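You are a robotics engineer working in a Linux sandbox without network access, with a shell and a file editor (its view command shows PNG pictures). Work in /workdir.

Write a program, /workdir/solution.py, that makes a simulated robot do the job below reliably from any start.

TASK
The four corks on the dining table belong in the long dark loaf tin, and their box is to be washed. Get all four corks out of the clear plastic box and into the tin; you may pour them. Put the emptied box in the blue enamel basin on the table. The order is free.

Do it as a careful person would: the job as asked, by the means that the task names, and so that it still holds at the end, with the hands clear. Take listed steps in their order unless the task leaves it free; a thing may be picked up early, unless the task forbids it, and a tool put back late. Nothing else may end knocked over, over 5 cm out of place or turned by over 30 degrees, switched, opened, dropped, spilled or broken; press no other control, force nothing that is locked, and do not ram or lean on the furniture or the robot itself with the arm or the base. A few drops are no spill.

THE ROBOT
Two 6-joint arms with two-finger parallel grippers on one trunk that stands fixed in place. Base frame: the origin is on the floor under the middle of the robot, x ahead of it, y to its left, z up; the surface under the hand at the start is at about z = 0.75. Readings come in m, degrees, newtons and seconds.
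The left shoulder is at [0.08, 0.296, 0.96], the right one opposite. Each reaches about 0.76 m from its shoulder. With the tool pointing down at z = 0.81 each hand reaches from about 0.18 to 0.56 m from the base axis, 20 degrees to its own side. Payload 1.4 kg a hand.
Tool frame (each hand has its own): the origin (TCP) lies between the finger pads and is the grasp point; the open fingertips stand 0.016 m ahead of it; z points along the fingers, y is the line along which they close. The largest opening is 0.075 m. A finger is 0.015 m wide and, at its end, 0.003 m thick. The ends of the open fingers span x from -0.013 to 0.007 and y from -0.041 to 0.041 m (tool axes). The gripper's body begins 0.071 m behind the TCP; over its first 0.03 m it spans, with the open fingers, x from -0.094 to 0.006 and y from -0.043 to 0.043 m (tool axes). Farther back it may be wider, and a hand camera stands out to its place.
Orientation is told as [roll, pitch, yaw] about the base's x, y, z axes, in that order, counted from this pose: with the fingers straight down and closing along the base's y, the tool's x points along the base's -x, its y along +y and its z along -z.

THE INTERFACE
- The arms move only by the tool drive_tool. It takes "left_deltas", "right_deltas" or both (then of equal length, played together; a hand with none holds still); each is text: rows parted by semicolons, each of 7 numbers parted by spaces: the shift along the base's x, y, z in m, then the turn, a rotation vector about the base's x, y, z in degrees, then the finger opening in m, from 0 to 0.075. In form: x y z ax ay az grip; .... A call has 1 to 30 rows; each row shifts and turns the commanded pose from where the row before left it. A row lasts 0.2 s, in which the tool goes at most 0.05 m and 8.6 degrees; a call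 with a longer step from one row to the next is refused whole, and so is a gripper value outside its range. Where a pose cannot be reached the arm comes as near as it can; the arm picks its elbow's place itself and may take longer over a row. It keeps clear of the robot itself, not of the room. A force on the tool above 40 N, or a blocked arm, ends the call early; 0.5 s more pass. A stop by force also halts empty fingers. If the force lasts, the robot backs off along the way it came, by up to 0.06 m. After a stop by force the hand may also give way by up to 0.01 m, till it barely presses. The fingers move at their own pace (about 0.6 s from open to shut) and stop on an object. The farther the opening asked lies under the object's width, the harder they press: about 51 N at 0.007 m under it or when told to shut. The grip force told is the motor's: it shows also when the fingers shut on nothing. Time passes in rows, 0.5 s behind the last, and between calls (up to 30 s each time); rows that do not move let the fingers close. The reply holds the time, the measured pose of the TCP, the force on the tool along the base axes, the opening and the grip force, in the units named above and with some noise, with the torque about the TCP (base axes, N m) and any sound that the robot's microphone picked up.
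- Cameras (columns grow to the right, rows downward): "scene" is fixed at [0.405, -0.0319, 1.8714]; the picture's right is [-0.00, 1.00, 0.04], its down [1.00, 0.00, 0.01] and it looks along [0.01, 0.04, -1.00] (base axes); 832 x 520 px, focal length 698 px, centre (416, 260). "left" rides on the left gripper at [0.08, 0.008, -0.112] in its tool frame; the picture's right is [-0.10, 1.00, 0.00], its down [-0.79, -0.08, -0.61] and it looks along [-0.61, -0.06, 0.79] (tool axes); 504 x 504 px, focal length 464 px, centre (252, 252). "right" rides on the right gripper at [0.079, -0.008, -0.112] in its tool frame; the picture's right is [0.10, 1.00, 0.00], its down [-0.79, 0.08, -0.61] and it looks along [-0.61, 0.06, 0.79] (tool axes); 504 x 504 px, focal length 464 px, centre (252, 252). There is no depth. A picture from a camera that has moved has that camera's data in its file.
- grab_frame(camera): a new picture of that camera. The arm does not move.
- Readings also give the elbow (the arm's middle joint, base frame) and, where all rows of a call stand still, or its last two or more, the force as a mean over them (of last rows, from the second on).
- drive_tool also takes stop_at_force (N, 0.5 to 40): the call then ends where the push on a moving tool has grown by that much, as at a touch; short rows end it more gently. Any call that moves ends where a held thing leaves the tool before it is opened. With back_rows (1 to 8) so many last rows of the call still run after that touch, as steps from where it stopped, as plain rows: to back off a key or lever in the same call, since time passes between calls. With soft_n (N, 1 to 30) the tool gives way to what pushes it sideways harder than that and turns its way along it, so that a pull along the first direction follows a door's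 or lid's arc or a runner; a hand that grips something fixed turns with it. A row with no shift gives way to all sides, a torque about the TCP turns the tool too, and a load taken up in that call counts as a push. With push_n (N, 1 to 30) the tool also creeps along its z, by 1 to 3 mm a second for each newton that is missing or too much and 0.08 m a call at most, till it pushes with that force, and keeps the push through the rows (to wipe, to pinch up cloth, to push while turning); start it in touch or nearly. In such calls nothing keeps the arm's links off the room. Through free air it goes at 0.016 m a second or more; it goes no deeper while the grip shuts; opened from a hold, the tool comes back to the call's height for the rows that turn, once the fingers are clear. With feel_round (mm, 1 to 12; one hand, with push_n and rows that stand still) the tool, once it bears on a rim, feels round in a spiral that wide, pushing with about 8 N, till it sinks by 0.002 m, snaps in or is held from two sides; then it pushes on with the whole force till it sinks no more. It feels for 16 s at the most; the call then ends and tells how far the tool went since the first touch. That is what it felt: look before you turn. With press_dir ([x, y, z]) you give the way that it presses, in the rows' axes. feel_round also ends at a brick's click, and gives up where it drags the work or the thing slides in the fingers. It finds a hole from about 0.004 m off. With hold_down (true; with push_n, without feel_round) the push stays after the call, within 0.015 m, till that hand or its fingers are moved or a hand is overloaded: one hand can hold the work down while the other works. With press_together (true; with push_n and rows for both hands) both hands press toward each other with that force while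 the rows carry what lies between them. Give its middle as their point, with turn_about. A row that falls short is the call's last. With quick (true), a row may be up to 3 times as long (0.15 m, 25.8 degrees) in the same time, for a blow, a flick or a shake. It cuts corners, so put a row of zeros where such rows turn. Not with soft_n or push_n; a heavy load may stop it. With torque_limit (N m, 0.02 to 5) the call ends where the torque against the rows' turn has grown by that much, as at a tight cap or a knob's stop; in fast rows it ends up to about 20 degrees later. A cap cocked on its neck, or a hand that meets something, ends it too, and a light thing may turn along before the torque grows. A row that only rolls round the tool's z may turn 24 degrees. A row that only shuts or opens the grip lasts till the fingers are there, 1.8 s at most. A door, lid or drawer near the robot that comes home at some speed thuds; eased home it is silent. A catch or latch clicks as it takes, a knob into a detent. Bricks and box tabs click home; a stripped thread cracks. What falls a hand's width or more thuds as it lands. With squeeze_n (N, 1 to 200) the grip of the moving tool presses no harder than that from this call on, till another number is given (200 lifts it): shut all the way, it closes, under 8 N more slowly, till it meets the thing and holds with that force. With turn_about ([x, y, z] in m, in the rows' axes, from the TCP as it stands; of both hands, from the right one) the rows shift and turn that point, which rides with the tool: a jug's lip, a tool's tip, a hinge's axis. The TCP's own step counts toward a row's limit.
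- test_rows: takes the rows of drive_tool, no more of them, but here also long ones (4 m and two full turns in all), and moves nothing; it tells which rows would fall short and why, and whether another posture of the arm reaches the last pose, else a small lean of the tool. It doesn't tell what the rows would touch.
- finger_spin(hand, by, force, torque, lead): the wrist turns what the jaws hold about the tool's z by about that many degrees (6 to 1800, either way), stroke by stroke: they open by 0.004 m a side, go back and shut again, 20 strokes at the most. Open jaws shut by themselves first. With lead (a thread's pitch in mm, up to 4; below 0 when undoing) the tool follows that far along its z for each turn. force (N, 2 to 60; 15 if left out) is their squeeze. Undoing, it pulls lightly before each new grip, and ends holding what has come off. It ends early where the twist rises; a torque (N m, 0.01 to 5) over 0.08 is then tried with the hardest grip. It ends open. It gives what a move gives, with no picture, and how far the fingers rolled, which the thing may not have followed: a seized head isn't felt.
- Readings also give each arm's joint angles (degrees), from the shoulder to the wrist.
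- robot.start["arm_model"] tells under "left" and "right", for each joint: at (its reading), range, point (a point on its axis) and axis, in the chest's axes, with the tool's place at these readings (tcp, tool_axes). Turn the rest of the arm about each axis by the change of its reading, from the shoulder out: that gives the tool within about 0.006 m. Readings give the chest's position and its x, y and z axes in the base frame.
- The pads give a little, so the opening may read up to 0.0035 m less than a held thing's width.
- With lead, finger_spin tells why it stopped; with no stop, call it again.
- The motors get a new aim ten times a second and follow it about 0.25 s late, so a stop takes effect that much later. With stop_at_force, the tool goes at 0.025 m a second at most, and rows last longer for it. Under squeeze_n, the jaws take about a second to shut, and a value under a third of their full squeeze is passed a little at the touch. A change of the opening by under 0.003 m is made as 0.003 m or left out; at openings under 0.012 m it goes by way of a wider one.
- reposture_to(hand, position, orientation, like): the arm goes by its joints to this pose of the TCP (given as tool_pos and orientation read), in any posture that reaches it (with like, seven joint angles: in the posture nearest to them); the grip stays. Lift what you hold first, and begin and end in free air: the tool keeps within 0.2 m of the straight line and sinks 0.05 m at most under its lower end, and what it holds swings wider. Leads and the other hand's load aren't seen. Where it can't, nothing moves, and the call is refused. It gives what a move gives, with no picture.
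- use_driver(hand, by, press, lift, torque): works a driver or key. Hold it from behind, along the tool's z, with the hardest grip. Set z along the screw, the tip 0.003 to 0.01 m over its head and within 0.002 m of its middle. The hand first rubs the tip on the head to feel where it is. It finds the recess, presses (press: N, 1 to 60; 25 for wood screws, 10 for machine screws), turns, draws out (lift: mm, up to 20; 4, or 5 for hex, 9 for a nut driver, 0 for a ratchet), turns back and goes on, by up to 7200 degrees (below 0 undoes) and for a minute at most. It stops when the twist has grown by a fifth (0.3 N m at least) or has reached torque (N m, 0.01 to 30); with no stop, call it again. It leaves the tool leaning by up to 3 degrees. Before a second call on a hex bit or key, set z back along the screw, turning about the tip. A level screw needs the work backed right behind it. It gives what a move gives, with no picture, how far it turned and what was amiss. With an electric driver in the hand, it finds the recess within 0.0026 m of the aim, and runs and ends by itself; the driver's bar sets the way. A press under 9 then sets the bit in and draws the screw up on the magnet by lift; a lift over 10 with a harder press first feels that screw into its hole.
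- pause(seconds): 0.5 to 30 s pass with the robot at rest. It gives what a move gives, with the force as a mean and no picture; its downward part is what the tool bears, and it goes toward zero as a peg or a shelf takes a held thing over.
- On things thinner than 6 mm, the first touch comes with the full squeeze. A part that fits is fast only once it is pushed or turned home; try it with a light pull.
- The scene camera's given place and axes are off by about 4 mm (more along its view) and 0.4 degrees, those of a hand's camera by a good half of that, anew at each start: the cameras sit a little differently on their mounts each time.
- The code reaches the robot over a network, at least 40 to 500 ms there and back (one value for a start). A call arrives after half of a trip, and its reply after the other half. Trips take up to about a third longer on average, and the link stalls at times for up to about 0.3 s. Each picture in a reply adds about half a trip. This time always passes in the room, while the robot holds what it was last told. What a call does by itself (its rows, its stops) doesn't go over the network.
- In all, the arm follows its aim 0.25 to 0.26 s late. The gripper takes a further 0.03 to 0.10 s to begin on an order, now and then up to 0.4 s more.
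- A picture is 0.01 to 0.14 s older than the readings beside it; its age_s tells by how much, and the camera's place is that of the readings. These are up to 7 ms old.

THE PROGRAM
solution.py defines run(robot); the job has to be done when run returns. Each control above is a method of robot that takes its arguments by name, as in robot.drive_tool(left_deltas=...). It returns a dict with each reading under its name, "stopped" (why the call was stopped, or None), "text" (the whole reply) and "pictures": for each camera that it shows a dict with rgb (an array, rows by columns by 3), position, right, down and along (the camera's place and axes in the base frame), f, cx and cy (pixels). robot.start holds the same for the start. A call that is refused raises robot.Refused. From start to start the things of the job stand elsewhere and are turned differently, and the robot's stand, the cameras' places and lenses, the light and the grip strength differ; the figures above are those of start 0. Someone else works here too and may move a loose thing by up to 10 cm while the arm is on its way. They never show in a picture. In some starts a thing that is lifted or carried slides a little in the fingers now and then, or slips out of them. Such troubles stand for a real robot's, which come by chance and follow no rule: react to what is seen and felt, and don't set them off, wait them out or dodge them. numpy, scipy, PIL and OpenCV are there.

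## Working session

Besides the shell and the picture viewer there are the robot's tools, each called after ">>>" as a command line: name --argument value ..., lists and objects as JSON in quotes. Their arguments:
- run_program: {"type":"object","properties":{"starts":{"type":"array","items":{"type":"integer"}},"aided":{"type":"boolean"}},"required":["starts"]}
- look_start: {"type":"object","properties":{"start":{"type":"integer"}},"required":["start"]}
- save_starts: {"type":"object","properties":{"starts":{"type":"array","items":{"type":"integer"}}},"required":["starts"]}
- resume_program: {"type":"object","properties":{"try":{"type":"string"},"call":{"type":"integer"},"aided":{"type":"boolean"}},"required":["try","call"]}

Start 0 reads:
time: 0.0
left_tool_pos: [0.3197, 0.2325, 1.0124]
left_orientation: [0.4, -0.2, 0.0]
left_contact_force: [0.1, 0.0, 0.1]
left_moment: [-0.04, 0.0, -0.01]
left_grip_width: 0.075
left_grasp_force: 0.0
left_joint angles: [12.7, 8.9, 0.0, 87.6, 83.4, 90.4, 12.7]
left_elbow: [0.1191, 0.287, 1.2211]
right_tool_pos: [0.269, -0.0453, 1.0119]
right_orientation: [0.2, -0.1, 0.2]
right_contact_force: [-0.2, -0.5, 0.0]
right_moment: [-0.01, 0.01, 0.0]
right_grip_width: 0.075
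right_grasp_force: 0.0
right_joint angles: [45.2, 20.0, 0.0, 73.7, 86.2, 89.9, 45.0]
right_elbow: [0.1379, -0.2219, 1.208]
chest position: [-0.0, 0.0, 0.96]
chest axes: [[1.0, 0.0004, 0.0], [-0.0004, 1.0, 0.0], [0.0, 0.0, 1.0]]
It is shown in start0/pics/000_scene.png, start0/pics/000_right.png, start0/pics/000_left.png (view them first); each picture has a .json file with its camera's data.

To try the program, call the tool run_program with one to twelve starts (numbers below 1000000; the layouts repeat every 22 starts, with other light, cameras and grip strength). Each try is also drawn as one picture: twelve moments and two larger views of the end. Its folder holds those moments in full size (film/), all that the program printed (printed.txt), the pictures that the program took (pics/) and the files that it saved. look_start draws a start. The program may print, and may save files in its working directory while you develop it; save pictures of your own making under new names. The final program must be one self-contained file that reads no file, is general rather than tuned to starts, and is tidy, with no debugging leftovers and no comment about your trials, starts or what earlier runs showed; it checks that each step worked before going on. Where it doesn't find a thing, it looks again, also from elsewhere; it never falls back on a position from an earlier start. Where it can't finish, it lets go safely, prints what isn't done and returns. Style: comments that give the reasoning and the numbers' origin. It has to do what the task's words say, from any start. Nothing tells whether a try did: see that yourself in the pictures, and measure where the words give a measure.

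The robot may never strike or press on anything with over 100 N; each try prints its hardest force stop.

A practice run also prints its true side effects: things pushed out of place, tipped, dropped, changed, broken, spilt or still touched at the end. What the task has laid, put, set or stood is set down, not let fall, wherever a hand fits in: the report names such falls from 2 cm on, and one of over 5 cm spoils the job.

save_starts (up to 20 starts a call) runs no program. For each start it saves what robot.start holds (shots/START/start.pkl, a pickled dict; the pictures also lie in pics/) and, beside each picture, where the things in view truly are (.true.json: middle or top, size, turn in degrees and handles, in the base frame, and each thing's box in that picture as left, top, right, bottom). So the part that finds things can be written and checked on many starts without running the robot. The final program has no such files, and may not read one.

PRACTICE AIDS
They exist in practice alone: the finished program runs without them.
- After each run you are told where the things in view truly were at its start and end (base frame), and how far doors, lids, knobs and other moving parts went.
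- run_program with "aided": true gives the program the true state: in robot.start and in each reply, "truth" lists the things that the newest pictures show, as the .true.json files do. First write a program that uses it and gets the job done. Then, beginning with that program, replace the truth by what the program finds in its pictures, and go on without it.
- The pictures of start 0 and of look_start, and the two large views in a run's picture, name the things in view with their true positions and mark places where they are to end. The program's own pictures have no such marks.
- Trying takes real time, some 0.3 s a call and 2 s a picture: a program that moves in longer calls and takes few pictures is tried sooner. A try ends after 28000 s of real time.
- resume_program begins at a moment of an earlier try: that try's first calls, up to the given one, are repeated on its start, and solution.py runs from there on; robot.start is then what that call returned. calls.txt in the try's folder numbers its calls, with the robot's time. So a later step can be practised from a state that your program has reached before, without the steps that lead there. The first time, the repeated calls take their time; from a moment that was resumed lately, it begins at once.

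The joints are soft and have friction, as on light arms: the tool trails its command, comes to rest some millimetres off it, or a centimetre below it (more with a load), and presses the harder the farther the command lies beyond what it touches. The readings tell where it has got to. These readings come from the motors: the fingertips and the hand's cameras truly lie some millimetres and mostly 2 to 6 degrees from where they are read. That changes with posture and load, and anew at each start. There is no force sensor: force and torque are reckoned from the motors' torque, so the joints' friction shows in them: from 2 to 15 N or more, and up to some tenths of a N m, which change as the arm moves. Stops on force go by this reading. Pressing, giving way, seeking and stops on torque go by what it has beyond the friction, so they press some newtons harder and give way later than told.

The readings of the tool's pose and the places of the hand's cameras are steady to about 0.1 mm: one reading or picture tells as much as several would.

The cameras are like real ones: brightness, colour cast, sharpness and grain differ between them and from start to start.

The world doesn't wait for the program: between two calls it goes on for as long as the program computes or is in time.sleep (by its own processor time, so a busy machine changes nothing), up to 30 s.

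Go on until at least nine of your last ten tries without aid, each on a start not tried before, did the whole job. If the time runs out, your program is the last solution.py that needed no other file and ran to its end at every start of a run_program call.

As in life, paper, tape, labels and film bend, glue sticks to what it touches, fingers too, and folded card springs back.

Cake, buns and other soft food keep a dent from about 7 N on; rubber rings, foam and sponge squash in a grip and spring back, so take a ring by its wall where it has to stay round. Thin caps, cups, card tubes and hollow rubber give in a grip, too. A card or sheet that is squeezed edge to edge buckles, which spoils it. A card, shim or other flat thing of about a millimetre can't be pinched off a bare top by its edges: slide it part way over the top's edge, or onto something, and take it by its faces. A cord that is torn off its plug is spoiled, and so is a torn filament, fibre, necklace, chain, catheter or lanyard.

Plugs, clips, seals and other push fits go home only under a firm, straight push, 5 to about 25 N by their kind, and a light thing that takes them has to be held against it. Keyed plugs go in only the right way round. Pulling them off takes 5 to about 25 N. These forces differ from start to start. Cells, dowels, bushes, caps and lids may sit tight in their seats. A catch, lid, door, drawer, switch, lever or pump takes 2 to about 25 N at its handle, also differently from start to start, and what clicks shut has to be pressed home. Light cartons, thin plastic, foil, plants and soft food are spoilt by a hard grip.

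```bash
cd /workdir; ls -laR . | head -50; cat start0/pics/*.json; nproc; free -g; python3 -V
```

```text
.:
total 16
drwxr-xr-x  4 agent agent 4096 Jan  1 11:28 .
drwxr-xr-x 22 root  root  4096 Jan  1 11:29 ..
drwxr-xr-x  2 agent agent 4096 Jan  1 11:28 pics
drwxr-xr-x  3 agent agent 4096 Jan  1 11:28 start0

./pics:
total 8
drwxr-xr-x 2 agent agent 4096 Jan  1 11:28 .
drwxr-xr-x 4 agent agent 4096 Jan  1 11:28 ..

./start0:
total 12
drwxr-xr-x 3 agent agent 4096 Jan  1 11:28 .
drwxr-xr-x 4 agent agent 4096 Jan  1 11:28 ..
drwxr-xr-x 2 agent agent 4096 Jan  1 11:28 pics

./start0/pics:
total 1152
drwxr-xr-x 2 agent agent   4096 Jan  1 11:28 .
drwxr-xr-x 3 agent agent   4096 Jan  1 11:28 ..
-rw-r--r-- 1 agent agent    199 Jan  1  1970 000_left.json
-rw-r--r-- 1 agent agent 318258 Jan  1  1970 000_left.png
-rw-r--r-- 1 agent agent    199 Jan  1  1970 000_right.json
-rw-r--r-- 1 agent agent 315135 Jan  1  1970 000_right.png
-rw-r--r-- 1 agent agent    195 Jan  1  1970 000_scene.json
-rw-r--r-- 1 agent agent 520761 Jan  1  1970 000_scene.png
{"position": [0.2392, 0.2401, 1.1235], "right": [0.0961, 0.9954, 0.0057], "down": [0.7848, -0.0794, 0.6147], "along": [0.6123, -0.0546, -0.7887], "f": 463.7, "cx": 252.0, "cy": 252.0, "age_s": 0.025}{"position": [0.1893, -0.0536, 1.1245], "right": [-0.1014, 0.9948, 0.0015], "down": [0.7856, 0.0792, 0.6138], "along": [0.6105, 0.0633, -0.7895], "f": 463.7, "cx": 252.0, "cy": 252.0, "age_s": 0.019}{"position": [0.405, -0.0319, 1.8714], "right": [-0.0004, 0.9991, 0.0419], "down": [0.9999, 0.0, 0.0101], "along": [0.0101, 0.0419, -0.9991], "f": 697.5, "cx": 416.0, "cy": 260.0, "age_s": 0.118}2
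               total        used        free      shared  buff/cache   available
Mem:               3           0           3           0           0           3
Swap:              0           0           0
Python 3.13.15
```

View /workdir/start0/pics/000_scene.png

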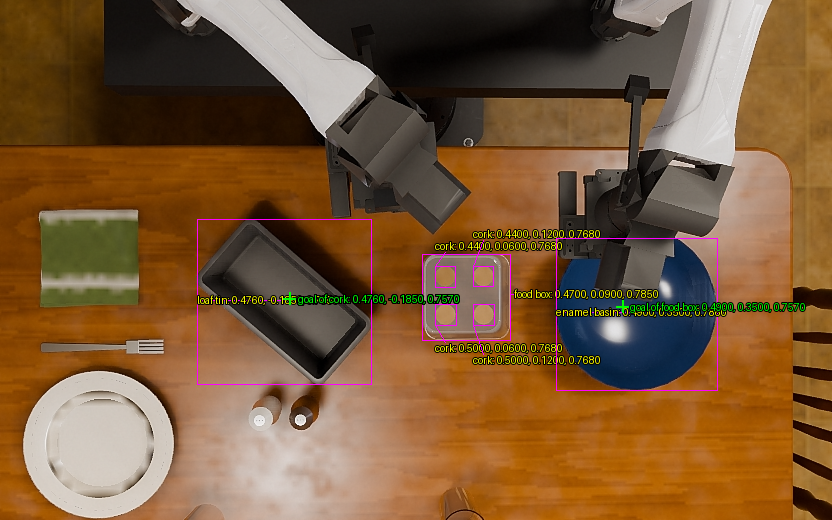

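View /workdir/start0/pics/000_left.png

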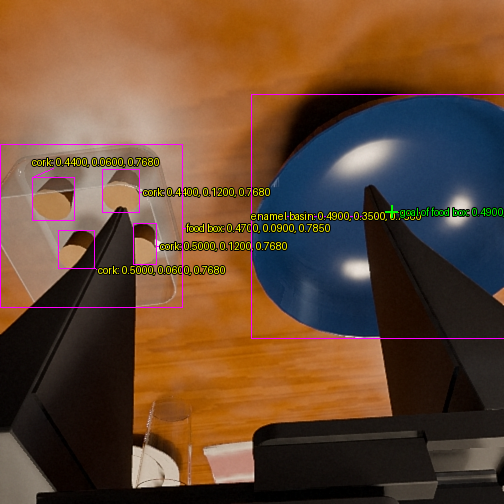

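View /workdir/start0/pics/000_right.png

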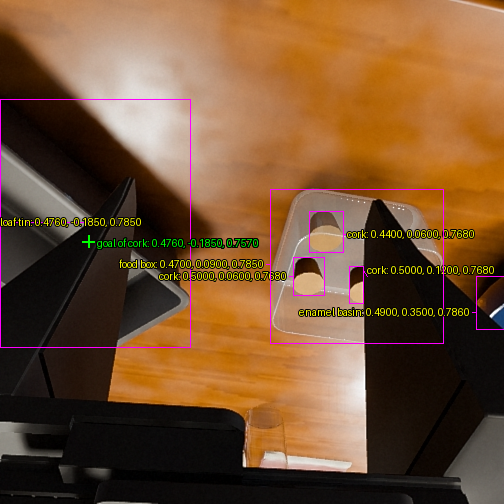

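>>> save_starts --starts '[0,1,2,3,4,5,6,7,8,9,10,11,12,13,14,15,16,17,18,19]'

```text
shots/0: start.pkl, pics/000_scene.true.json, pics/000_right.true.json, pics/000_left.true.json
shots/1: start.pkl, pics/000_scene.true.json, pics/000_right.true.json, pics/000_left.true.json
shots/2: start.pkl, pics/000_scene.true.json, pics/000_right.true.json, pics/000_left.true.json
shots/3: start.pkl, pics/000_scene.true.json, pics/000_right.true.json, pics/000_left.true.json
shots/4: start.pkl, pics/000_scene.true.json, pics/000_right.true.json, pics/000_left.true.json
shots/5: start.pkl, pics/000_scene.true.json, pics/000_right.true.json, pics/000_left.true.json
shots/6: start.pkl, pics/000_scene.true.json, pics/000_right.true.json, pics/000_left.true.json
shots/7: start.pkl, pics/000_scene.true.json, pics/000_right.true.json, pics/000_left.true.json
shots/8: start.pkl, pics/000_scene.true.json, pics/000_right.true.json, pics/000_left.true.json
shots/9: start.pkl, pics/000_scene.true.json, pics/000_right.true.json, pics/000_left.true.json
shots/10: start.pkl, pics/000_scene.true.json, pics/000_right.true.json, pics/000_left.true.json
shots/11: start.pkl, pics/000_scene.true.json, pics/000_right.true.json, pics/000_left.true.json
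shots/12: start.pkl, pics/000_scene.true.json, pics/000_right.true.json, pics/000_left.true.json
shots/13: start.pkl, pics/000_scene.true.json, pics/000_right.true.json, pics/000_left.true.json
shots/14: start.pkl, pics/000_scene.true.json, pics/000_right.true.json, pics/000_left.true.json
shots/15: start.pkl, pics/000_scene.true.json, pics/000_right.true.json, pics/000_left.true.json
shots/16: start.pkl, pics/000_scene.true.json, pics/000_right.true.json, pics/000_left.true.json
shots/17: start.pkl, pics/000_scene.true.json, pics/000_right.true.json, pics/000_left.true.json
shots/18: start.pkl, pics/000_scene.true.json, pics/000_right.true.json, pics/000_left.true.json
shots/19: start.pkl, pics/000_scene.true.json, pics/000_right.true.json, pics/000_left.true.json
```

```bash
cd /workdir; ls -R shots | head -40; cat shots/0/pics/*scene*.true.json
```

```text
shots:
0
1
10
11
12
13
14
15
16
17
18
19
2
3
4
5
6
7
8
9

shots/0:
pics
start.pkl

shots/0/pics:
000_left.json
000_left.png
000_left.true.json
000_right.json
000_right.png
000_right.true.json
000_scene.json
000_scene.png
000_scene.true.json

shots/1:
pics
start.pkl
{"time_s": 0.0, "things": [{"name": "cork", "centre": [0.5, 0.06, 0.768], "size": [0.032, 0.032, 0.028], "yaw": 90.0, "tilt": 0, "foot_top_z": [0.754, 0.782], "box": [435, 304, 456, 325]}, {"name": "loaf tin", "centre": [0.476, -0.185, 0.785], "size": [0.25, 0.13, 0.07], "yaw": 49.0, "tilt": 0, "foot_top_z": [0.75, 0.82], "box": [197, 219, 371, 384]}, {"name": "cork", "centre": [0.5, 0.12, 0.768], "size": [0.032, 0.032, 0.028], "yaw": 90.0, "tilt": 0, "foot_top_z": [0.754, 0.782], "box": [473, 304, 494, 325]}, {"name": "cork", "centre": [0.44, 0.06, 0.768], "size": [0.032, 0.032, 0.028], "yaw": 90.0, "tilt": 0, "foot_top_z": [0.754, 0.782], "box": [435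, 266, 455, 287]}, {"name": "cork", "centre": [0.44, 0.12, 0.768], "size": [0.032, 0.032, 0.028], "yaw": 90.0, "tilt": 0, "foot_top_z": [0.754, 0.782], "box": [473, 266, 493, 286]}, {"name": "food box", "centre": [0.47, 0.09, 0.785], "size": [0.13, 0.13, 0.07], "yaw": 90.0, "tilt": 0, "foot_top_z": [0.75, 0.82], "box": [422, 254, 510, 340]}, {"name": "enamel basin", "centre": [0.49, 0.35, 0.786], "size": [0.25, 0.244, 0.071], "yaw": 90.0, "tilt": 0, "foot_top_z": [0.75, 0.821], "box": [556, 238, 717, 390]}]}
```

>>> save_starts --starts '[20,21,22,23,24,25,26,27,28,29,30,31,32,33,34,35,36,37,38,39]'

```text
shots/20: start.pkl, pics/000_scene.true.json, pics/000_right.true.json, pics/000_left.true.json
shots/21: start.pkl, pics/000_scene.true.json, pics/000_right.true.json, pics/000_left.true.json
shots/22: start.pkl, pics/000_scene.true.json, pics/000_right.true.json, pics/000_left.true.json
shots/23: start.pkl, pics/000_scene.true.json, pics/000_right.true.json, pics/000_left.true.json
shots/24: start.pkl, pics/000_scene.true.json, pics/000_right.true.json, pics/000_left.true.json
shots/25: start.pkl, pics/000_scene.true.json, pics/000_right.true.json, pics/000_left.true.json
shots/26: start.pkl, pics/000_scene.true.json, pics/000_right.true.json, pics/000_left.true.json
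shots/27: start.pkl, pics/000_scene.true.json, pics/000_right.true.json, pics/000_left.true.json
shots/28: start.pkl, pics/000_scene.true.json, pics/000_right.true.json, pics/000_left.true.json
shots/29: start.pkl, pics/000_scene.true.json, pics/000_right.true.json, pics/000_left.true.json
shots/30: start.pkl, pics/000_scene.true.json, pics/000_right.true.json, pics/000_left.true.json
shots/31: start.pkl, pics/000_scene.true.json, pics/000_right.true.json, pics/000_left.true.json
shots/32: start.pkl, pics/000_scene.true.json, pics/000_right.true.json, pics/000_left.true.json
shots/33: start.pkl, pics/000_scene.true.json, pics/000_right.true.json, pics/000_left.true.json
shots/34: start.pkl, pics/000_scene.true.json, pics/000_right.true.json, pics/000_left.true.json
shots/35: start.pkl, pics/000_scene.true.json, pics/000_right.true.json, pics/000_left.true.json
shots/36: start.pkl, pics/000_scene.true.json, pics/000_right.true.json, pics/000_left.true.json
shots/37: start.pkl, pics/000_scene.true.json, pics/000_right.true.json, pics/000_left.true.json
shots/38: start.pkl, pics/000_scene.true.json, pics/000_right.true.json, pics/000_left.true.json
shots/39: start.pkl, pics/000_scene.true.json, pics/000_right.true.json, pics/000_left.true.json
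```

```bash
cd /workdir; cat > show.py <<'E'
import pickle,json,sys
import numpy as np
s=pickle.load(open('shots/0/start.pkl','rb'))
for k,v in s.items():
    if k=='pictures':
        for c,p in v.items(): print(c,{a:(b if a!='rgb' else b.shape) for a,b in p.items()})
    else: print(k,repr(v))
for i in range(40):
    try: t=json.load(open(f'shots/{i}/pics/000_scene.true.json'))
    except Exception: continue
    s=pickle.load(open(f'shots/{i}/start.pkl','rb'))
    print(i,s['left_tool_pos'],s['right_tool_pos'],s['chest position'],s['pictures']['scene']['position'])
    for x in sorted(t['things'],key=lambda a:a['name']): print('    ',x['name'],x['centre'],x['size'],x['yaw'],x['tilt'],x['foot_top_z'])
E
python3 show.py | head -250
```

```text
stopped None
text 'time: 0.0\nleft_tool_pos: [0.3197, 0.2325, 1.0124]\nleft_orientation: [0.4, -0.2, 0.0]\nleft_contact_force: [0.1, 0.0, 0.1]\nleft_moment: [-0.04, 0.0, -0.01]\nleft_grip_width: 0.075\nleft_grasp_force: 0.0\nleft_joint angles: [12.7, 8.9, 0.0, 87.6, 83.4, 90.4, 12.7]\nleft_elbow: [0.1191, 0.287, 1.2211]\nright_tool_pos: [0.269, -0.0453, 1.0119]\nright_orientation: [0.2, -0.1, 0.2]\nright_contact_force: [-0.2, -0.5, 0.0]\nright_moment: [-0.01, 0.01, 0.0]\nright_grip_width: 0.075\nright_grasp_force: 0.0\nright_joint angles: [45.2, 20.0, 0.0, 73.7, 86.2, 89.9, 45.0]\nright_elbow: [0.1379, -0.2219, 1.208]\nchest position: [-0.0, 0.0, 0.96]\nchest axes: [[1.0, 0.0004, 0.0], [-0.0004, 1.0, 0.0], [0.0, 0.0, 1.0]]'
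time 0.0
left_tool_pos [0.3197, 0.2325, 1.0124]
left_orientation [0.4, -0.2, 0.0]
left_contact_force [0.1, 0.0, 0.1]
left_moment [-0.04, 0.0, -0.01]
left_grip_width 0.075
left_grasp_force 0.0
left_joint angles [12.7, 8.9, 0.0, 87.6, 83.4, 90.4, 12.7]
left_elbow [0.1191, 0.287, 1.2211]
right_tool_pos [0.269, -0.0453, 1.0119]
right_orientation [0.2, -0.1, 0.2]
right_contact_force [-0.2, -0.5, 0.0]
right_moment [-0.01, 0.01, 0.0]
right_grip_width 0.075
right_grasp_force 0.0
right_joint angles [45.2, 20.0, 0.0, 73.7, 86.2, 89.9, 45.0]
right_elbow [0.1379, -0.2219, 1.208]
chest position [-0.0, 0.0, 0.96]
chest axes [[1.0, 0.0004, 0.0], [-0.0004, 1.0, 0.0], [0.0, 0.0, 1.0]]
scene {'position': array([ 0.405 , -0.0319,  1.8714]), 'right': array([-4.000e-04,  9.991e-01,  4.190e-02]), 'down': array([0.9999, 0.    , 0.0101]), 'along': array([ 0.0101,  0.0419, -0.9991]), 'f': 697.5, 'cx': 416.0, 'cy': 260.0, 'age_s': 0.118, 'rgb': (520, 832, 3)}
right {'position': array([ 0.1893, -0.0536,  1.1245]), 'right': array([-0.1014,  0.9948,  0.0015]), 'down': array([0.7856, 0.0792, 0.6138]), 'along': array([ 0.6105,  0.0633, -0.7895]), 'f': 463.7, 'cx': 252.0, 'cy': 252.0, 'age_s': 0.019, 'rgb': (504, 504, 3)}
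left {'position': array([0.2392, 0.2401, 1.1235]), 'right': array([0.0961, 0.9954, 0.0057]), 'down': array([ 0.7848, -0.0794,  0.6147]), 'along': array([ 0.6123, -0.0546, -0.7887]), 'f': 463.7, 'cx': 252.0, 'cy': 252.0, 'age_s': 0.025, 'rgb': (504, 504, 3)}
arm_model {'left': {'at': [12.73, 8.91, 0.0, 87.55, 83.44, 90.39, 12.74], 'range': [[-148.0, 173.0], [-88.0, 118.0], [0.0, 0.0], [2.0, 175.0], [-88.0, 88.0], [2.0, 178.0], [-118.0, 118.0]], 'point': [[0.06, 0.3, -0.0409], [0.0795, 0.2956, 0.0], [0.0795, 0.2956, 0.0], [0.1194, 0.2866, 0.2608], [0.3634, 0.2314, 0.2929], [0.4021, 0.2227, 0.2189], [0.3637, 0.2317, 0.1836]], 'axis': [[0.0, 0.0, -1.0], [0.2203, 0.9754, 0.0], [0.0, 0.0, 0.0], [0.2203, 0.9754, 0.0], [0.2203, 0.9754, 0.0], [0.9754, -0.2203, 0.0017], [-0.0031, -0.0062, 1.0]], 'slides': [False, False, False, False, False, False, False], 'tcp': [0.3201, 0.2325, 0.0524], 'tool_axes': [[-1.0, -0.0002, -0.0031], [-0.0002, 1.0, 0.0062], [0.0031, 0.0062, -1.0]]}, 'right': {'at': [45.16, 19.95, 0.0, 73.71, 86.17, 89.94, 45.0], 'range': [[-148.0, 173.0], [-88.0, 118.0], [0.0, 0.0], [2.0, 175.0], [-88.0, 88.0], [2.0, 178.0], [-118.0, 118.0]], 'point': [[0.06, -0.3, -0.0409], [0.0741, -0.2858, 0.0], [0.0741, -0.2858, 0.0], [0.1376, -0.2219, 0.2482], [0.3127, -0.0458, 0.2924], [0.3407, -0.0177, 0.2185], [0.3129, -0.0456, 0.1831]], 'axis': [[0.0, 0.0, 1.0], [-0.7091, 0.7051, 0.0], [0.0, 0.0, 0.0], [-0.7091, 0.7051, 0.0], [-0.7091, 0.7051, 0.0], [-0.7051, -0.7091, -0.0029], [0.0013, 0.0028, -1.0]], 'slides': [False, False, False, False, False, False, False], 'tcp': [0.2691, -0.0453, 0.052], 'tool_axes': [[-1.0, -0.0028, -0.0013], [-0.0028, 1.0, 0.0028], [0.0013, 0.0028, -1.0]]}}
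0 [0.3197, 0.2325, 1.0124] [0.269, -0.0453, 1.0119] [-0.0, 0.0, 0.96] [ 0.405  -0.0319  1.8714]
     cork [0.5, 0.06, 0.768] [0.032, 0.032, 0.028] 90.0 0 [0.754, 0.782]
     cork [0.5, 0.12, 0.768] [0.032, 0.032, 0.028] 90.0 0 [0.754, 0.782]
     cork [0.44, 0.06, 0.768] [0.032, 0.032, 0.028] 90.0 0 [0.754, 0.782]
     cork [0.44, 0.12, 0.768] [0.032, 0.032, 0.028] 90.0 0 [0.754, 0.782]
     enamel basin [0.49, 0.35, 0.786] [0.25, 0.244, 0.071] 90.0 0 [0.75, 0.821]
     food box [0.47, 0.09, 0.785] [0.13, 0.13, 0.07] 90.0 0 [0.75, 0.82]
     loaf tin [0.476, -0.185, 0.785] [0.25, 0.13, 0.07] 49.0 0 [0.75, 0.82]
1 [0.2606, 0.0847, 1.0126] [0.2548, -0.1001, 1.0123] [0.0002, 0.0, 0.9601] [ 0.4022 -0.1578  2.1859]
     cork [0.55, -0.04, 0.768] [0.032, 0.032, 0.028] 90.0 0 [0.754, 0.782]
     cork [0.55, 0.02, 0.768] [0.032, 0.032, 0.028] 90.0 0 [0.754, 0.782]
     cork [0.49, -0.04, 0.768] [0.032, 0.032, 0.028] 90.0 0 [0.754, 0.782]
     cork [0.49, 0.02, 0.768] [0.032, 0.032, 0.028] 90.0 0 [0.754, 0.782]
     enamel basin [0.54, 0.25, 0.786] [0.25, 0.244, 0.071] 90.0 0 [0.75, 0.821]
     food box [0.52, -0.01, 0.785] [0.13, 0.13, 0.07] 90.0 0 [0.75, 0.82]
     loaf tin [0.444, -0.312, 0.785] [0.25, 0.13, 0.07] 9.0 0 [0.75, 0.82]
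2 [0.2986, 0.151, 1.0127] [0.2629, -0.0687, 1.0126] [-0.0001, -0.0001, 0.9599] [0.5548 0.2641 1.7794]
     cork [0.5, 0.01, 0.768] [0.032, 0.032, 0.028] 90.0 0 [0.754, 0.782]
     cork [0.5, 0.07, 0.768] [0.032, 0.032, 0.028] 90.0 0 [0.754, 0.782]
     cork [0.44, 0.01, 0.768] [0.032, 0.032, 0.028] 90.0 0 [0.754, 0.782]
     cork [0.44, 0.07, 0.768] [0.032, 0.032, 0.028] 90.0 0 [0.754, 0.782]
     enamel basin [0.49, 0.3, 0.786] [0.25, 0.244, 0.071] 90.0 0 [0.75, 0.821]
     food box [0.47, 0.04, 0.785] [0.13, 0.13, 0.07] 90.0 0 [0.75, 0.82]
     loaf tin [0.383, -0.192, 0.785] [0.25, 0.13, 0.07] -161.0 0 [0.75, 0.82]
3 [0.293, 0.1602, 1.0127] [0.3056, -0.1355, 1.0123] [-0.0, 0.0002, 0.96] [ 0.5392 -0.27    1.8124]
     cork [0.5, 0.01, 0.768] [0.032, 0.032, 0.028] 90.0 0 [0.754, 0.782]
     cork [0.5, 0.07, 0.768] [0.032, 0.032, 0.028] 90.0 0 [0.754, 0.782]
     cork [0.44, 0.01, 0.768] [0.032, 0.032, 0.028] 90.0 0 [0.754, 0.782]
     cork [0.44, 0.07, 0.768] [0.032, 0.032, 0.028] 90.0 0 [0.754, 0.782]
     enamel basin [0.49, 0.3, 0.786] [0.25, 0.244, 0.071] 90.0 0 [0.75, 0.821]
     food box [0.47, 0.04, 0.785] [0.13, 0.13, 0.07] 90.0 0 [0.75, 0.82]
     loaf tin [0.432, -0.296, 0.785] [0.25, 0.13, 0.07] 91.0 0 [0.75, 0.82]
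     pepper shaker [0.65, -0.21, 0.792] [0.044, 0.044, 0.085] 90.0 0 [0.75, 0.835]
     salt shaker [0.65, -0.27, 0.792] [0.044, 0.044, 0.085] 90.0 0 [0.75, 0.835]
4 [0.3001, 0.1473, 1.0129] [0.2522, -0.1062, 1.012] [0.0001, -0.0002, 0.96] [0.5967 0.2331 1.8057]
     cork [0.55, -0.04, 0.768] [0.032, 0.032, 0.028] 90.0 0 [0.754, 0.782]
     cork [0.55, 0.02, 0.768] [0.032, 0.032, 0.028] 90.0 0 [0.754, 0.782]
     cork [0.49, -0.04, 0.768] [0.032, 0.032, 0.028] 90.0 0 [0.754, 0.782]
     cork [0.49, 0.02, 0.768] [0.032, 0.032, 0.028] 90.0 0 [0.754, 0.782]
     enamel basin [0.54, 0.25, 0.786] [0.25, 0.244, 0.071] 90.0 0 [0.75, 0.821]
     food box [0.52, -0.01, 0.785] [0.13, 0.13, 0.07] 90.0 0 [0.75, 0.82]
     loaf tin [0.46, -0.306, 0.785] [0.25, 0.13, 0.07] -111.0 0 [0.75, 0.82]
5 [0.299, 0.1497, 1.0127] [0.2611, -0.0812, 1.0123] [-0.0001, 0.0, 0.9603] [0.5845 0.4921 2.0785]
     cork [0.5, 0.01, 0.768] [0.032, 0.032, 0.028] 90.0 0 [0.754, 0.782]
     cork [0.5, 0.07, 0.768] [0.032, 0.032, 0.028] 90.0 0 [0.754, 0.782]
     cork [0.44, 0.01, 0.768] [0.032, 0.032, 0.028] 90.0 0 [0.754, 0.782]
     cork [0.44, 0.07, 0.768] [0.032, 0.032, 0.028] 90.0 0 [0.754, 0.782]
     enamel basin [0.49, 0.3, 0.786] [0.25, 0.244, 0.071] 90.0 0 [0.75, 0.821]
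     food box [0.47, 0.04, 0.785] [0.13, 0.13, 0.07] 90.0 0 [0.75, 0.82]
     loaf tin [0.362, -0.2, 0.785] [0.25, 0.13, 0.07] 38.0 0 [0.75, 0.82]
6 [0.2799, 0.1819, 1.011] [0.2618, -0.0756, 1.0115] [0.0, -0.0, 0.9599] [0.6413 0.1735 1.8179]
     cork [0.45, 0.01, 0.768] [0.032, 0.032, 0.028] 90.0 0 [0.754, 0.782]
     cork [0.45, 0.07, 0.768] [0.032, 0.032, 0.028] 90.0 0 [0.754, 0.782]
     cork [0.39, 0.01, 0.768] [0.032, 0.032, 0.028] 90.0 0 [0.754, 0.782]
     cork [0.39, 0.07, 0.768] [0.032, 0.032, 0.028] 90.0 0 [0.754, 0.782]
     enamel basin [0.44, 0.3, 0.786] [0.25, 0.244, 0.071] 90.0 0 [0.75, 0.821]
     food box [0.42, 0.04, 0.785] [0.13, 0.13, 0.07] 90.0 0 [0.75, 0.82]
     loaf tin [0.424, -0.242, 0.785] [0.25, 0.13, 0.07] -122.0 0 [0.75, 0.82]
     pepper shaker [0.6, -0.21, 0.792] [0.044, 0.044, 0.085] 90.0 0 [0.75, 0.835]
7 [0.2814, 0.1819, 1.0119] [0.2652, -0.0602, 1.0126] [-0.0, -0.0001, 0.96] [ 0.4287 -0.0113  1.8704]
     cork [0.55, 0.06, 0.768] [0.032, 0.032, 0.028] 90.0 0 [0.754, 0.782]
     cork [0.55, 0.12, 0.768] [0.032, 0.032, 0.028] 90.0 0 [0.754, 0.782]
     cork [0.49, 0.06, 0.768] [0.032, 0.032, 0.028] 90.0 0 [0.754, 0.782]
     cork [0.49, 0.12, 0.768] [0.032, 0.032, 0.028] 90.0 0 [0.754, 0.782]
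     enamel basin [0.54, 0.35, 0.786] [0.25, 0.244, 0.071] 90.0 0 [0.75, 0.821]
     food box [0.52, 0.09, 0.785] [0.13, 0.13, 0.07] 90.0 0 [0.75, 0.82]
     loaf tin [0.46, -0.287, 0.785] [0.25, 0.13, 0.07] 177.0 0 [0.75, 0.82]
8 [0.2518, 0.1028, 1.0122] [0.2333, -0.1424, 1.034] [0.0002, -0.0, 0.9599] [ 0.6734 -0.0868  1.8446]
     cork [0.5, -0.04, 0.768] [0.032, 0.032, 0.028] 90.0 0 [0.754, 0.782]
     cork [0.5, 0.02, 0.768] [0.032, 0.032, 0.028] 90.0 0 [0.754, 0.782]
     cork [0.44, -0.04, 0.768] [0.032, 0.032, 0.028] 90.0 0 [0.754, 0.782]
     cork [0.44, 0.02, 0.768] [0.032, 0.032, 0.028] 90.0 0 [0.754, 0.782]
     enamel basin [0.49, 0.25, 0.786] [0.25, 0.244, 0.071] 90.0 0 [0.75, 0.821]
     food box [0.47, -0.01, 0.785] [0.13, 0.13, 0.07] 90.0 0 [0.75, 0.82]
     loaf tin [0.409, -0.361, 0.785] [0.25, 0.13, 0.07] -60.0 0 [0.75, 0.82]
9 [0.3011, 0.1459, 1.013] [0.2677, -0.056, 1.0125] [-0.0002, 0.0001, 0.96] [ 0.5469 -0.0063  1.8346]
     cork [0.45, 0.01, 0.768] [0.032, 0.032, 0.028] 90.0 0 [0.754, 0.782]
     cork [0.45, 0.07, 0.768] [0.032, 0.032, 0.028] 90.0 0 [0.754, 0.782]
     cork [0.39, 0.01, 0.768] [0.032, 0.032, 0.028] 90.0 0 [0.754, 0.782]
     cork [0.39, 0.07, 0.768] [0.032, 0.032, 0.028] 90.0 0 [0.754, 0.782]
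     enamel basin [0.44, 0.3, 0.786] [0.25, 0.244, 0.071] 90.0 0 [0.75, 0.821]
     food box [0.42, 0.04, 0.785] [0.13, 0.13, 0.07] 90.0 0 [0.75, 0.82]
     loaf tin [0.413, -0.2, 0.785] [0.25, 0.13, 0.07] 52.0 0 [0.75, 0.82]
     pepper shaker [0.6, -0.21, 0.792] [0.044, 0.044, 0.085] 90.0 0 [0.75, 0.835]
     salt shaker [0.6, -0.27, 0.792] [0.044, 0.044, 0.085] 90.0 0 [0.75, 0.835]
10 [0.3247, 0.2231, 1.0122] [0.2668, -0.0538, 1.0125] [0.0, 0.0001, 0.9601] [ 0.4515 -0.0693  1.8144]
     cork [0.5, 0.06, 0.768] [0.032, 0.032, 0.028] 90.0 0 [0.754, 0.782]
     cork [0.5, 0.12, 0.768] [0.032, 0.032, 0.028] 90.0 0 [0.754, 0.782]
     cork [0.44, 0.06, 0.768] [0.032, 0.032, 0.028] 90.0 0 [0.754, 0.782]
     cork [0.44, 0.12, 0.768] [0.032, 0.032, 0.028] 90.0 0 [0.754, 0.782]
     enamel basin [0.49, 0.35, 0.786] [0.25, 0.244, 0.071] 90.0 0 [0.75, 0.821]
     food box [0.47, 0.09, 0.785] [0.13, 0.13, 0.07] 90.0 0 [0.75, 0.82]
     loaf tin [0.363, -0.153, 0.785] [0.25, 0.13, 0.07] -122.0 0 [0.75, 0.82]
11 [0.3002, 0.1494, 1.0125] [0.2644, -0.069, 1.0121] [-0.0, -0.0002, 0.96] [0.6293 0.1173 1.7941]
     cork [0.45, 0.01, 0.768] [0.032, 0.032, 0.028] 90.0 0 [0.754, 0.782]
     cork [0.45, 0.07, 0.768] [0.032, 0.032, 0.028] 90.0 0 [0.754, 0.782]
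     cork [0.39, 0.01, 0.768] [0.032, 0.032, 0.028] 90.0 0 [0.754, 0.782]
     cork [0.39, 0.07, 0.768] [0.032, 0.032, 0.028] 90.0 0 [0.754, 0.782]
     enamel basin [0.44, 0.3, 0.786] [0.25, 0.244, 0.071] 90.0 0 [0.75, 0.821]
     food box [0.42, 0.04, 0.785] [0.13, 0.13, 0.07] 90.0 0 [0.75, 0.82]
     loaf tin [0.442, -0.18, 0.785] [0.25, 0.13, 0.07] 100.0 0 [0.75, 0.82]
     pepper shaker [0.6, -0.21, 0.792] [0.044, 0.044, 0.085] 90.0 0 [0.75, 0.835]
12 [0.3137, 0.2363, 1.0315] [0.268, -0.0466, 1.0127] [0.0001, -0.0001, 0.9601] [0.5276 0.2466 1.8001]
     cork [0.45, 0.06, 0.768] [0.032, 0.032, 0.028] 90.0 0 [0.754, 0.782]
     cork [0.45, 0.12, 0.768] [0.032, 0.032, 0.028] 90.0 0 [0.754, 0.782]
     cork [0.39, 0.06, 0.768] [0.032, 0.032, 0.028] 90.0 0 [0.754, 0.782]
     cork [0.39, 0.12, 0.768] [0.032, 0.032, 0.028] 90.0 0 [0.754, 0.782]
     enamel basin [0.44, 0.35, 0.786] [0.25, 0.244, 0.071] 90.0 0 [0.75, 0.821]
     food box [0.42, 0.09, 0.785] [0.13, 0.13, 0.07] 90.0 0 [0.75, 0.82]
     loaf tin [0.316, -0.163, 0.785] [0.25, 0.13, 0.07] 128.0 0 [0.75, 0.82]
     pepper shaker [0.6, -0.16, 0.792] [0.044, 0.044, 0.085] 90.0 0 [0.75, 0.835]
     salt shaker [0.6, -0.22, 0.792] [0.044, 0.044, 0.085] 90.0 0 [0.75, 0.835]
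13 [0.265, 0.2044, 1.0338] [0.2897, -0.4186, 1.0103] [-0.0001, 0.0, 0.96] [0.3989 0.205  1.8611]
     cork [0.5, 0.06, 0.768] [0.032, 0.032, 0.028] 90.0 0 [0.754, 0.782]
     cork [0.5, 0.12, 0.768] [0.032, 0.032, 0.028] 90.0 0 [0.754, 0.782]
     cork [0.44, 0.06, 0.768] [0.032, 0.032, 0.028] 90.0 0 [0.754, 0.782]
     cork [0.44, 0.12, 0.768] [0.032, 0.032, 0.028] 90.0 0 [0.754, 0.782]
     enamel basin [0.49, 0.35, 0.786] [0.25, 0.244, 0.071] 90.0 0 [0.75, 0.821]
     food box [0.47, 0.09, 0.785] [0.13, 0.13, 0.07] 90.0 0 [0.75, 0.82]
     fork [0.55, -0.48, 0.752] [0.19, 0.022, 0.004] 90.0 0 [0.75, 0.754]
     loaf tin [0.393, -0.139, 0.785] [0.25, 0.13, 0.07] -96.0 0 [0.75, 0.82]Traceback (most recent call last):
  File "/workdir/show.py", line 13, in <module>
    for x in sorted(t['things'],key=lambda a:a['name']): print('    ',x['name'],x['centre'],x['size'],x['yaw'],x['tilt'],x['foot_top_z'])
                                                                                            ~^^^^^^^^
KeyError: 'size'
```

```bash
cd /workdir; cat > show.py <<'E'
import pickle,json,sys
import numpy as np
for i in range(40):
    t=json.load(open(f'shots/{i}/pics/000_scene.true.json'))
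    s=pickle.load(open(f'shots/{i}/start.pkl','rb'))
    d={x['name']:x for x in t['things']}
    sc=s['pictures']['scene']
    print(i,'box',d['food box']['centre'][:2],d['food box']['yaw'],'basin',d['enamel basin']['centre'][:2],d['enamel basin']['size'],'tin',d['loaf tin']['centre'][:2],d['loaf tin']['yaw'],'cam',sc['position'],sc['f'],[k for k in d if k not in('cork','food box','enamel basin','loaf tin')])
    for x in t['things']:
        if 'size' not in x: print('      ',x)
from PIL import Image,ImageDraw
for k in range(4):
    im=Image.new('RGB',(832*2,520*3))
    for j in range(6):
        i=k*6+j
        s=pickle.load(open(f'shots/{i}/start.pkl','rb'))
        a=Image.fromarray(s['pictures']['scene']['rgb']); ImageDraw.Draw(a).text((5,5),str(i),fill='yellow')
        im.paste(a,((j%2)*832,(j//2)*520))
    im.save(f'/tmp/m{k}.jpg',quality=88)
E
python3 show.py
```

```text
0 box [0.47, 0.09] 90.0 basin [0.49, 0.35] [0.25, 0.244, 0.071] tin [0.476, -0.185] 49.0 cam [ 0.405  -0.0319  1.8714] 697.5 []
1 box [0.52, -0.01] 90.0 basin [0.54, 0.25] [0.25, 0.244, 0.071] tin [0.444, -0.312] 9.0 cam [ 0.4022 -0.1578  2.1859] 714.3 []
2 box [0.47, 0.04] 90.0 basin [0.49, 0.3] [0.25, 0.244, 0.071] tin [0.383, -0.192] -161.0 cam [0.5548 0.2641 1.7794] 655.8 []
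3 box [0.47, 0.04] 90.0 basin [0.49, 0.3] [0.25, 0.244, 0.071] tin [0.432, -0.296] 91.0 cam [ 0.5392 -0.27    1.8124] 537.5 ['pepper shaker', 'salt shaker']
4 box [0.52, -0.01] 90.0 basin [0.54, 0.25] [0.25, 0.244, 0.071] tin [0.46, -0.306] -111.0 cam [0.5967 0.2331 1.8057] 527.2 []
5 box [0.47, 0.04] 90.0 basin [0.49, 0.3] [0.25, 0.244, 0.071] tin [0.362, -0.2] 38.0 cam [0.5845 0.4921 2.0785] 683.1 []
6 box [0.42, 0.04] 90.0 basin [0.44, 0.3] [0.25, 0.244, 0.071] tin [0.424, -0.242] -122.0 cam [0.6413 0.1735 1.8179] 619.6 ['pepper shaker']
7 box [0.52, 0.09] 90.0 basin [0.54, 0.35] [0.25, 0.244, 0.071] tin [0.46, -0.287] 177.0 cam [ 0.4287 -0.0113  1.8704] 632.5 []
8 box [0.47, -0.01] 90.0 basin [0.49, 0.25] [0.25, 0.244, 0.071] tin [0.409, -0.361] -60.0 cam [ 0.6734 -0.0868  1.8446] 714.3 []
9 box [0.42, 0.04] 90.0 basin [0.44, 0.3] [0.25, 0.244, 0.071] tin [0.413, -0.2] 52.0 cam [ 0.5469 -0.0063  1.8346] 714.3 ['pepper shaker', 'salt shaker']
10 box [0.47, 0.09] 90.0 basin [0.49, 0.35] [0.25, 0.244, 0.071] tin [0.363, -0.153] -122.0 cam [ 0.4515 -0.0693  1.8144] 494.7 []
11 box [0.42, 0.04] 90.0 basin [0.44, 0.3] [0.25, 0.244, 0.071] tin [0.442, -0.18] 100.0 cam [0.6293 0.1173 1.7941] 714.3 ['pepper shaker']
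12 box [0.42, 0.09] 90.0 basin [0.44, 0.35] [0.25, 0.244, 0.071] tin [0.316, -0.163] 128.0 cam [0.5276 0.2466 1.8001] 521.6 ['pepper shaker', 'salt shaker']
13 box [0.47, 0.09] 90.0 basin [0.49, 0.35] [0.25, 0.244, 0.071] tin [0.393, -0.139] -96.0 cam [0.3989 0.205  1.8611] 505.5 ['napkin', 'fork']
       {'name': 'napkin', 'centre': [0.41, -0.5, 0.752], 'corners': [[0.334, -0.424, 0.751], [0.335, -0.573, 0.751], [0.486, -0.577, 0.751], [0.482, -0.423, 0.754]], 'top_z': 0.759, 'own_corners': [[0.486, -0.577, 0.751], [0.487, -0.57, 0.752], [0.481, -0.572, 0.753], [0.48, -0.573, 0.754]], 'lies_open': 0.26, 'box': [245, 30, 329, 108]}
14 box [0.52, 0.04] 90.0 basin [0.54, 0.3] [0.25, 0.244, 0.071] tin [0.426, -0.284] -13.0 cam [0.4195 0.1398 1.8493] 470.1 []
15 box [0.42, 0.09] 90.0 basin [0.44, 0.35] [0.25, 0.244, 0.071] tin [0.382, -0.221] 62.0 cam [ 0.6438 -0.0392  1.8202] 714.3 ['pepper shaker', 'salt shaker']
16 box [0.47, -0.01] 90.0 basin [0.49, 0.25] [0.25, 0.244, 0.071] tin [0.431, -0.301] 105.0 cam [ 0.457  -0.1005  1.8533] 663.1 ['pepper shaker', 'salt shaker']
17 box [0.42, 0.04] 90.0 basin [0.44, 0.3] [0.25, 0.244, 0.071] tin [0.399, -0.194] -133.0 cam [0.5081 0.1333 1.8317] 714.3 ['pepper shaker', 'salt shaker']
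18 box [0.47, 0.09] 90.0 basin [0.49, 0.35] [0.25, 0.244, 0.071] tin [0.437, -0.102] 1.0 cam [0.4753 0.2431 1.7982] 524.2 []
19 box [0.47, -0.01] 90.0 basin [0.49, 0.25] [0.25, 0.244, 0.071] tin [0.48, -0.324] -86.0 cam [0.663  0.1516 1.8123] 714.3 ['pepper shaker', 'salt shaker']
20 box [0.47, 0.04] 90.0 basin [0.49, 0.3] [0.25, 0.244, 0.071] tin [0.399, -0.183] 91.0 cam [ 0.4438 -0.0289  2.1558] 714.3 []
21 box [0.52, 0.04] 90.0 basin [0.54, 0.3] [0.25, 0.244, 0.071] tin [0.452, -0.246] 156.0 cam [0.7712 0.1109 1.7835] 600.8 []
22 box [0.47, 0.09] 90.0 basin [0.49, 0.35] [0.25, 0.244, 0.071] tin [0.476, -0.185] 49.0 cam [ 0.4445 -0.2651  1.8108] 478.8 []
23 box [0.52, -0.01] 90.0 basin [0.54, 0.25] [0.25, 0.244, 0.071] tin [0.444, -0.312] 9.0 cam [ 0.7783 -0.0424  1.7721] 710.5 []
24 box [0.47, 0.04] 90.0 basin [0.49, 0.3] [0.25, 0.244, 0.071] tin [0.383, -0.192] -161.0 cam [0.5071 0.2871 1.7827] 504.9 []
25 box [0.47, 0.04] 90.0 basin [0.49, 0.3] [0.25, 0.244, 0.071] tin [0.432, -0.296] 91.0 cam [0.5819 0.2265 1.8179] 544.5 []
26 box [0.52, -0.01] 90.0 basin [0.54, 0.25] [0.25, 0.244, 0.071] tin [0.46, -0.306] -111.0 cam [ 0.534  -0.2397  1.8329] 486.5 []
27 box [0.47, 0.04] 90.0 basin [0.49, 0.3] [0.25, 0.244, 0.071] tin [0.362, -0.2] 38.0 cam [0.7119 0.0019 1.7594] 714.3 []
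28 box [0.42, 0.04] 90.0 basin [0.44, 0.3] [0.25, 0.244, 0.071] tin [0.424, -0.242] -122.0 cam [0.6864 0.1794 1.8003] 624.6 ['pepper shaker']
29 box [0.52, 0.09] 90.0 basin [0.54, 0.35] [0.25, 0.244, 0.071] tin [0.46, -0.287] 177.0 cam [0.3627 0.0756 1.8699] 508.2 []
30 box [0.47, -0.01] 90.0 basin [0.49, 0.25] [0.25, 0.244, 0.071] tin [0.409, -0.361] -60.0 cam [ 0.6256 -0.044   1.8589] 700.6 ['pepper shaker']
31 box [0.42, 0.04] 90.0 basin [0.44, 0.3] [0.25, 0.244, 0.071] tin [0.413, -0.2] 52.0 cam [0.447  0.0337 1.8524] 645.7 ['pepper shaker', 'salt shaker']
32 box [0.47, 0.09] 90.0 basin [0.49, 0.35] [0.25, 0.244, 0.071] tin [0.363, -0.153] -122.0 cam [0.5364 0.2389 1.8049] 510.3 []
33 box [0.42, 0.04] 90.0 basin [0.44, 0.3] [0.25, 0.244, 0.071] tin [0.442, -0.18] 100.0 cam [0.6907 0.0612 2.1436] 714.3 ['pepper shaker']
34 box [0.42, 0.09] 90.0 basin [0.44, 0.35] [0.25, 0.244, 0.071] tin [0.316, -0.163] 128.0 cam [0.6803 0.3808 2.0985] 714.3 ['pepper shaker', 'salt shaker']
35 box [0.47, 0.09] 90.0 basin [0.49, 0.35] [0.25, 0.244, 0.071] tin [0.393, -0.139] -96.0 cam [0.734  0.0494 1.8077] 672.1 ['napkin', 'fork']
       {'name': 'napkin', 'centre': [0.41, -0.5, 0.752], 'corners': [[0.334, -0.424, 0.751], [0.335, -0.573, 0.751], [0.486, -0.577, 0.751], [0.482, -0.423, 0.754]], 'top_z': 0.759, 'own_corners': [[0.486, -0.577, 0.751], [0.487, -0.57, 0.752], [0.481, -0.572, 0.753], [0.48, -0.573, 0.754]], 'lies_open': 0.26, 'box': [45, 262, 161, 355]}
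36 box [0.52, 0.04] 90.0 basin [0.54, 0.3] [0.25, 0.244, 0.071] tin [0.426, -0.284] -13.0 cam [0.5001 0.0376 1.8529] 574.3 []
37 box [0.42, 0.09] 90.0 basin [0.44, 0.35] [0.25, 0.244, 0.071] tin [0.382, -0.221] 62.0 cam [0.7227 0.0712 2.1677] 714.3 ['pepper shaker', 'salt shaker']
38 box [0.47, -0.01] 90.0 basin [0.49, 0.25] [0.25, 0.244, 0.071] tin [0.431, -0.301] 105.0 cam [0.4471 0.1618 1.8354] 571.4 ['pepper shaker', 'salt shaker']
39 box [0.42, 0.04] 90.0 basin [0.44, 0.3] [0.25, 0.244, 0.071] tin [0.399, -0.194] -133.0 cam [0.3433 0.208  1.8353] 524.2 ['pepper shaker']
```

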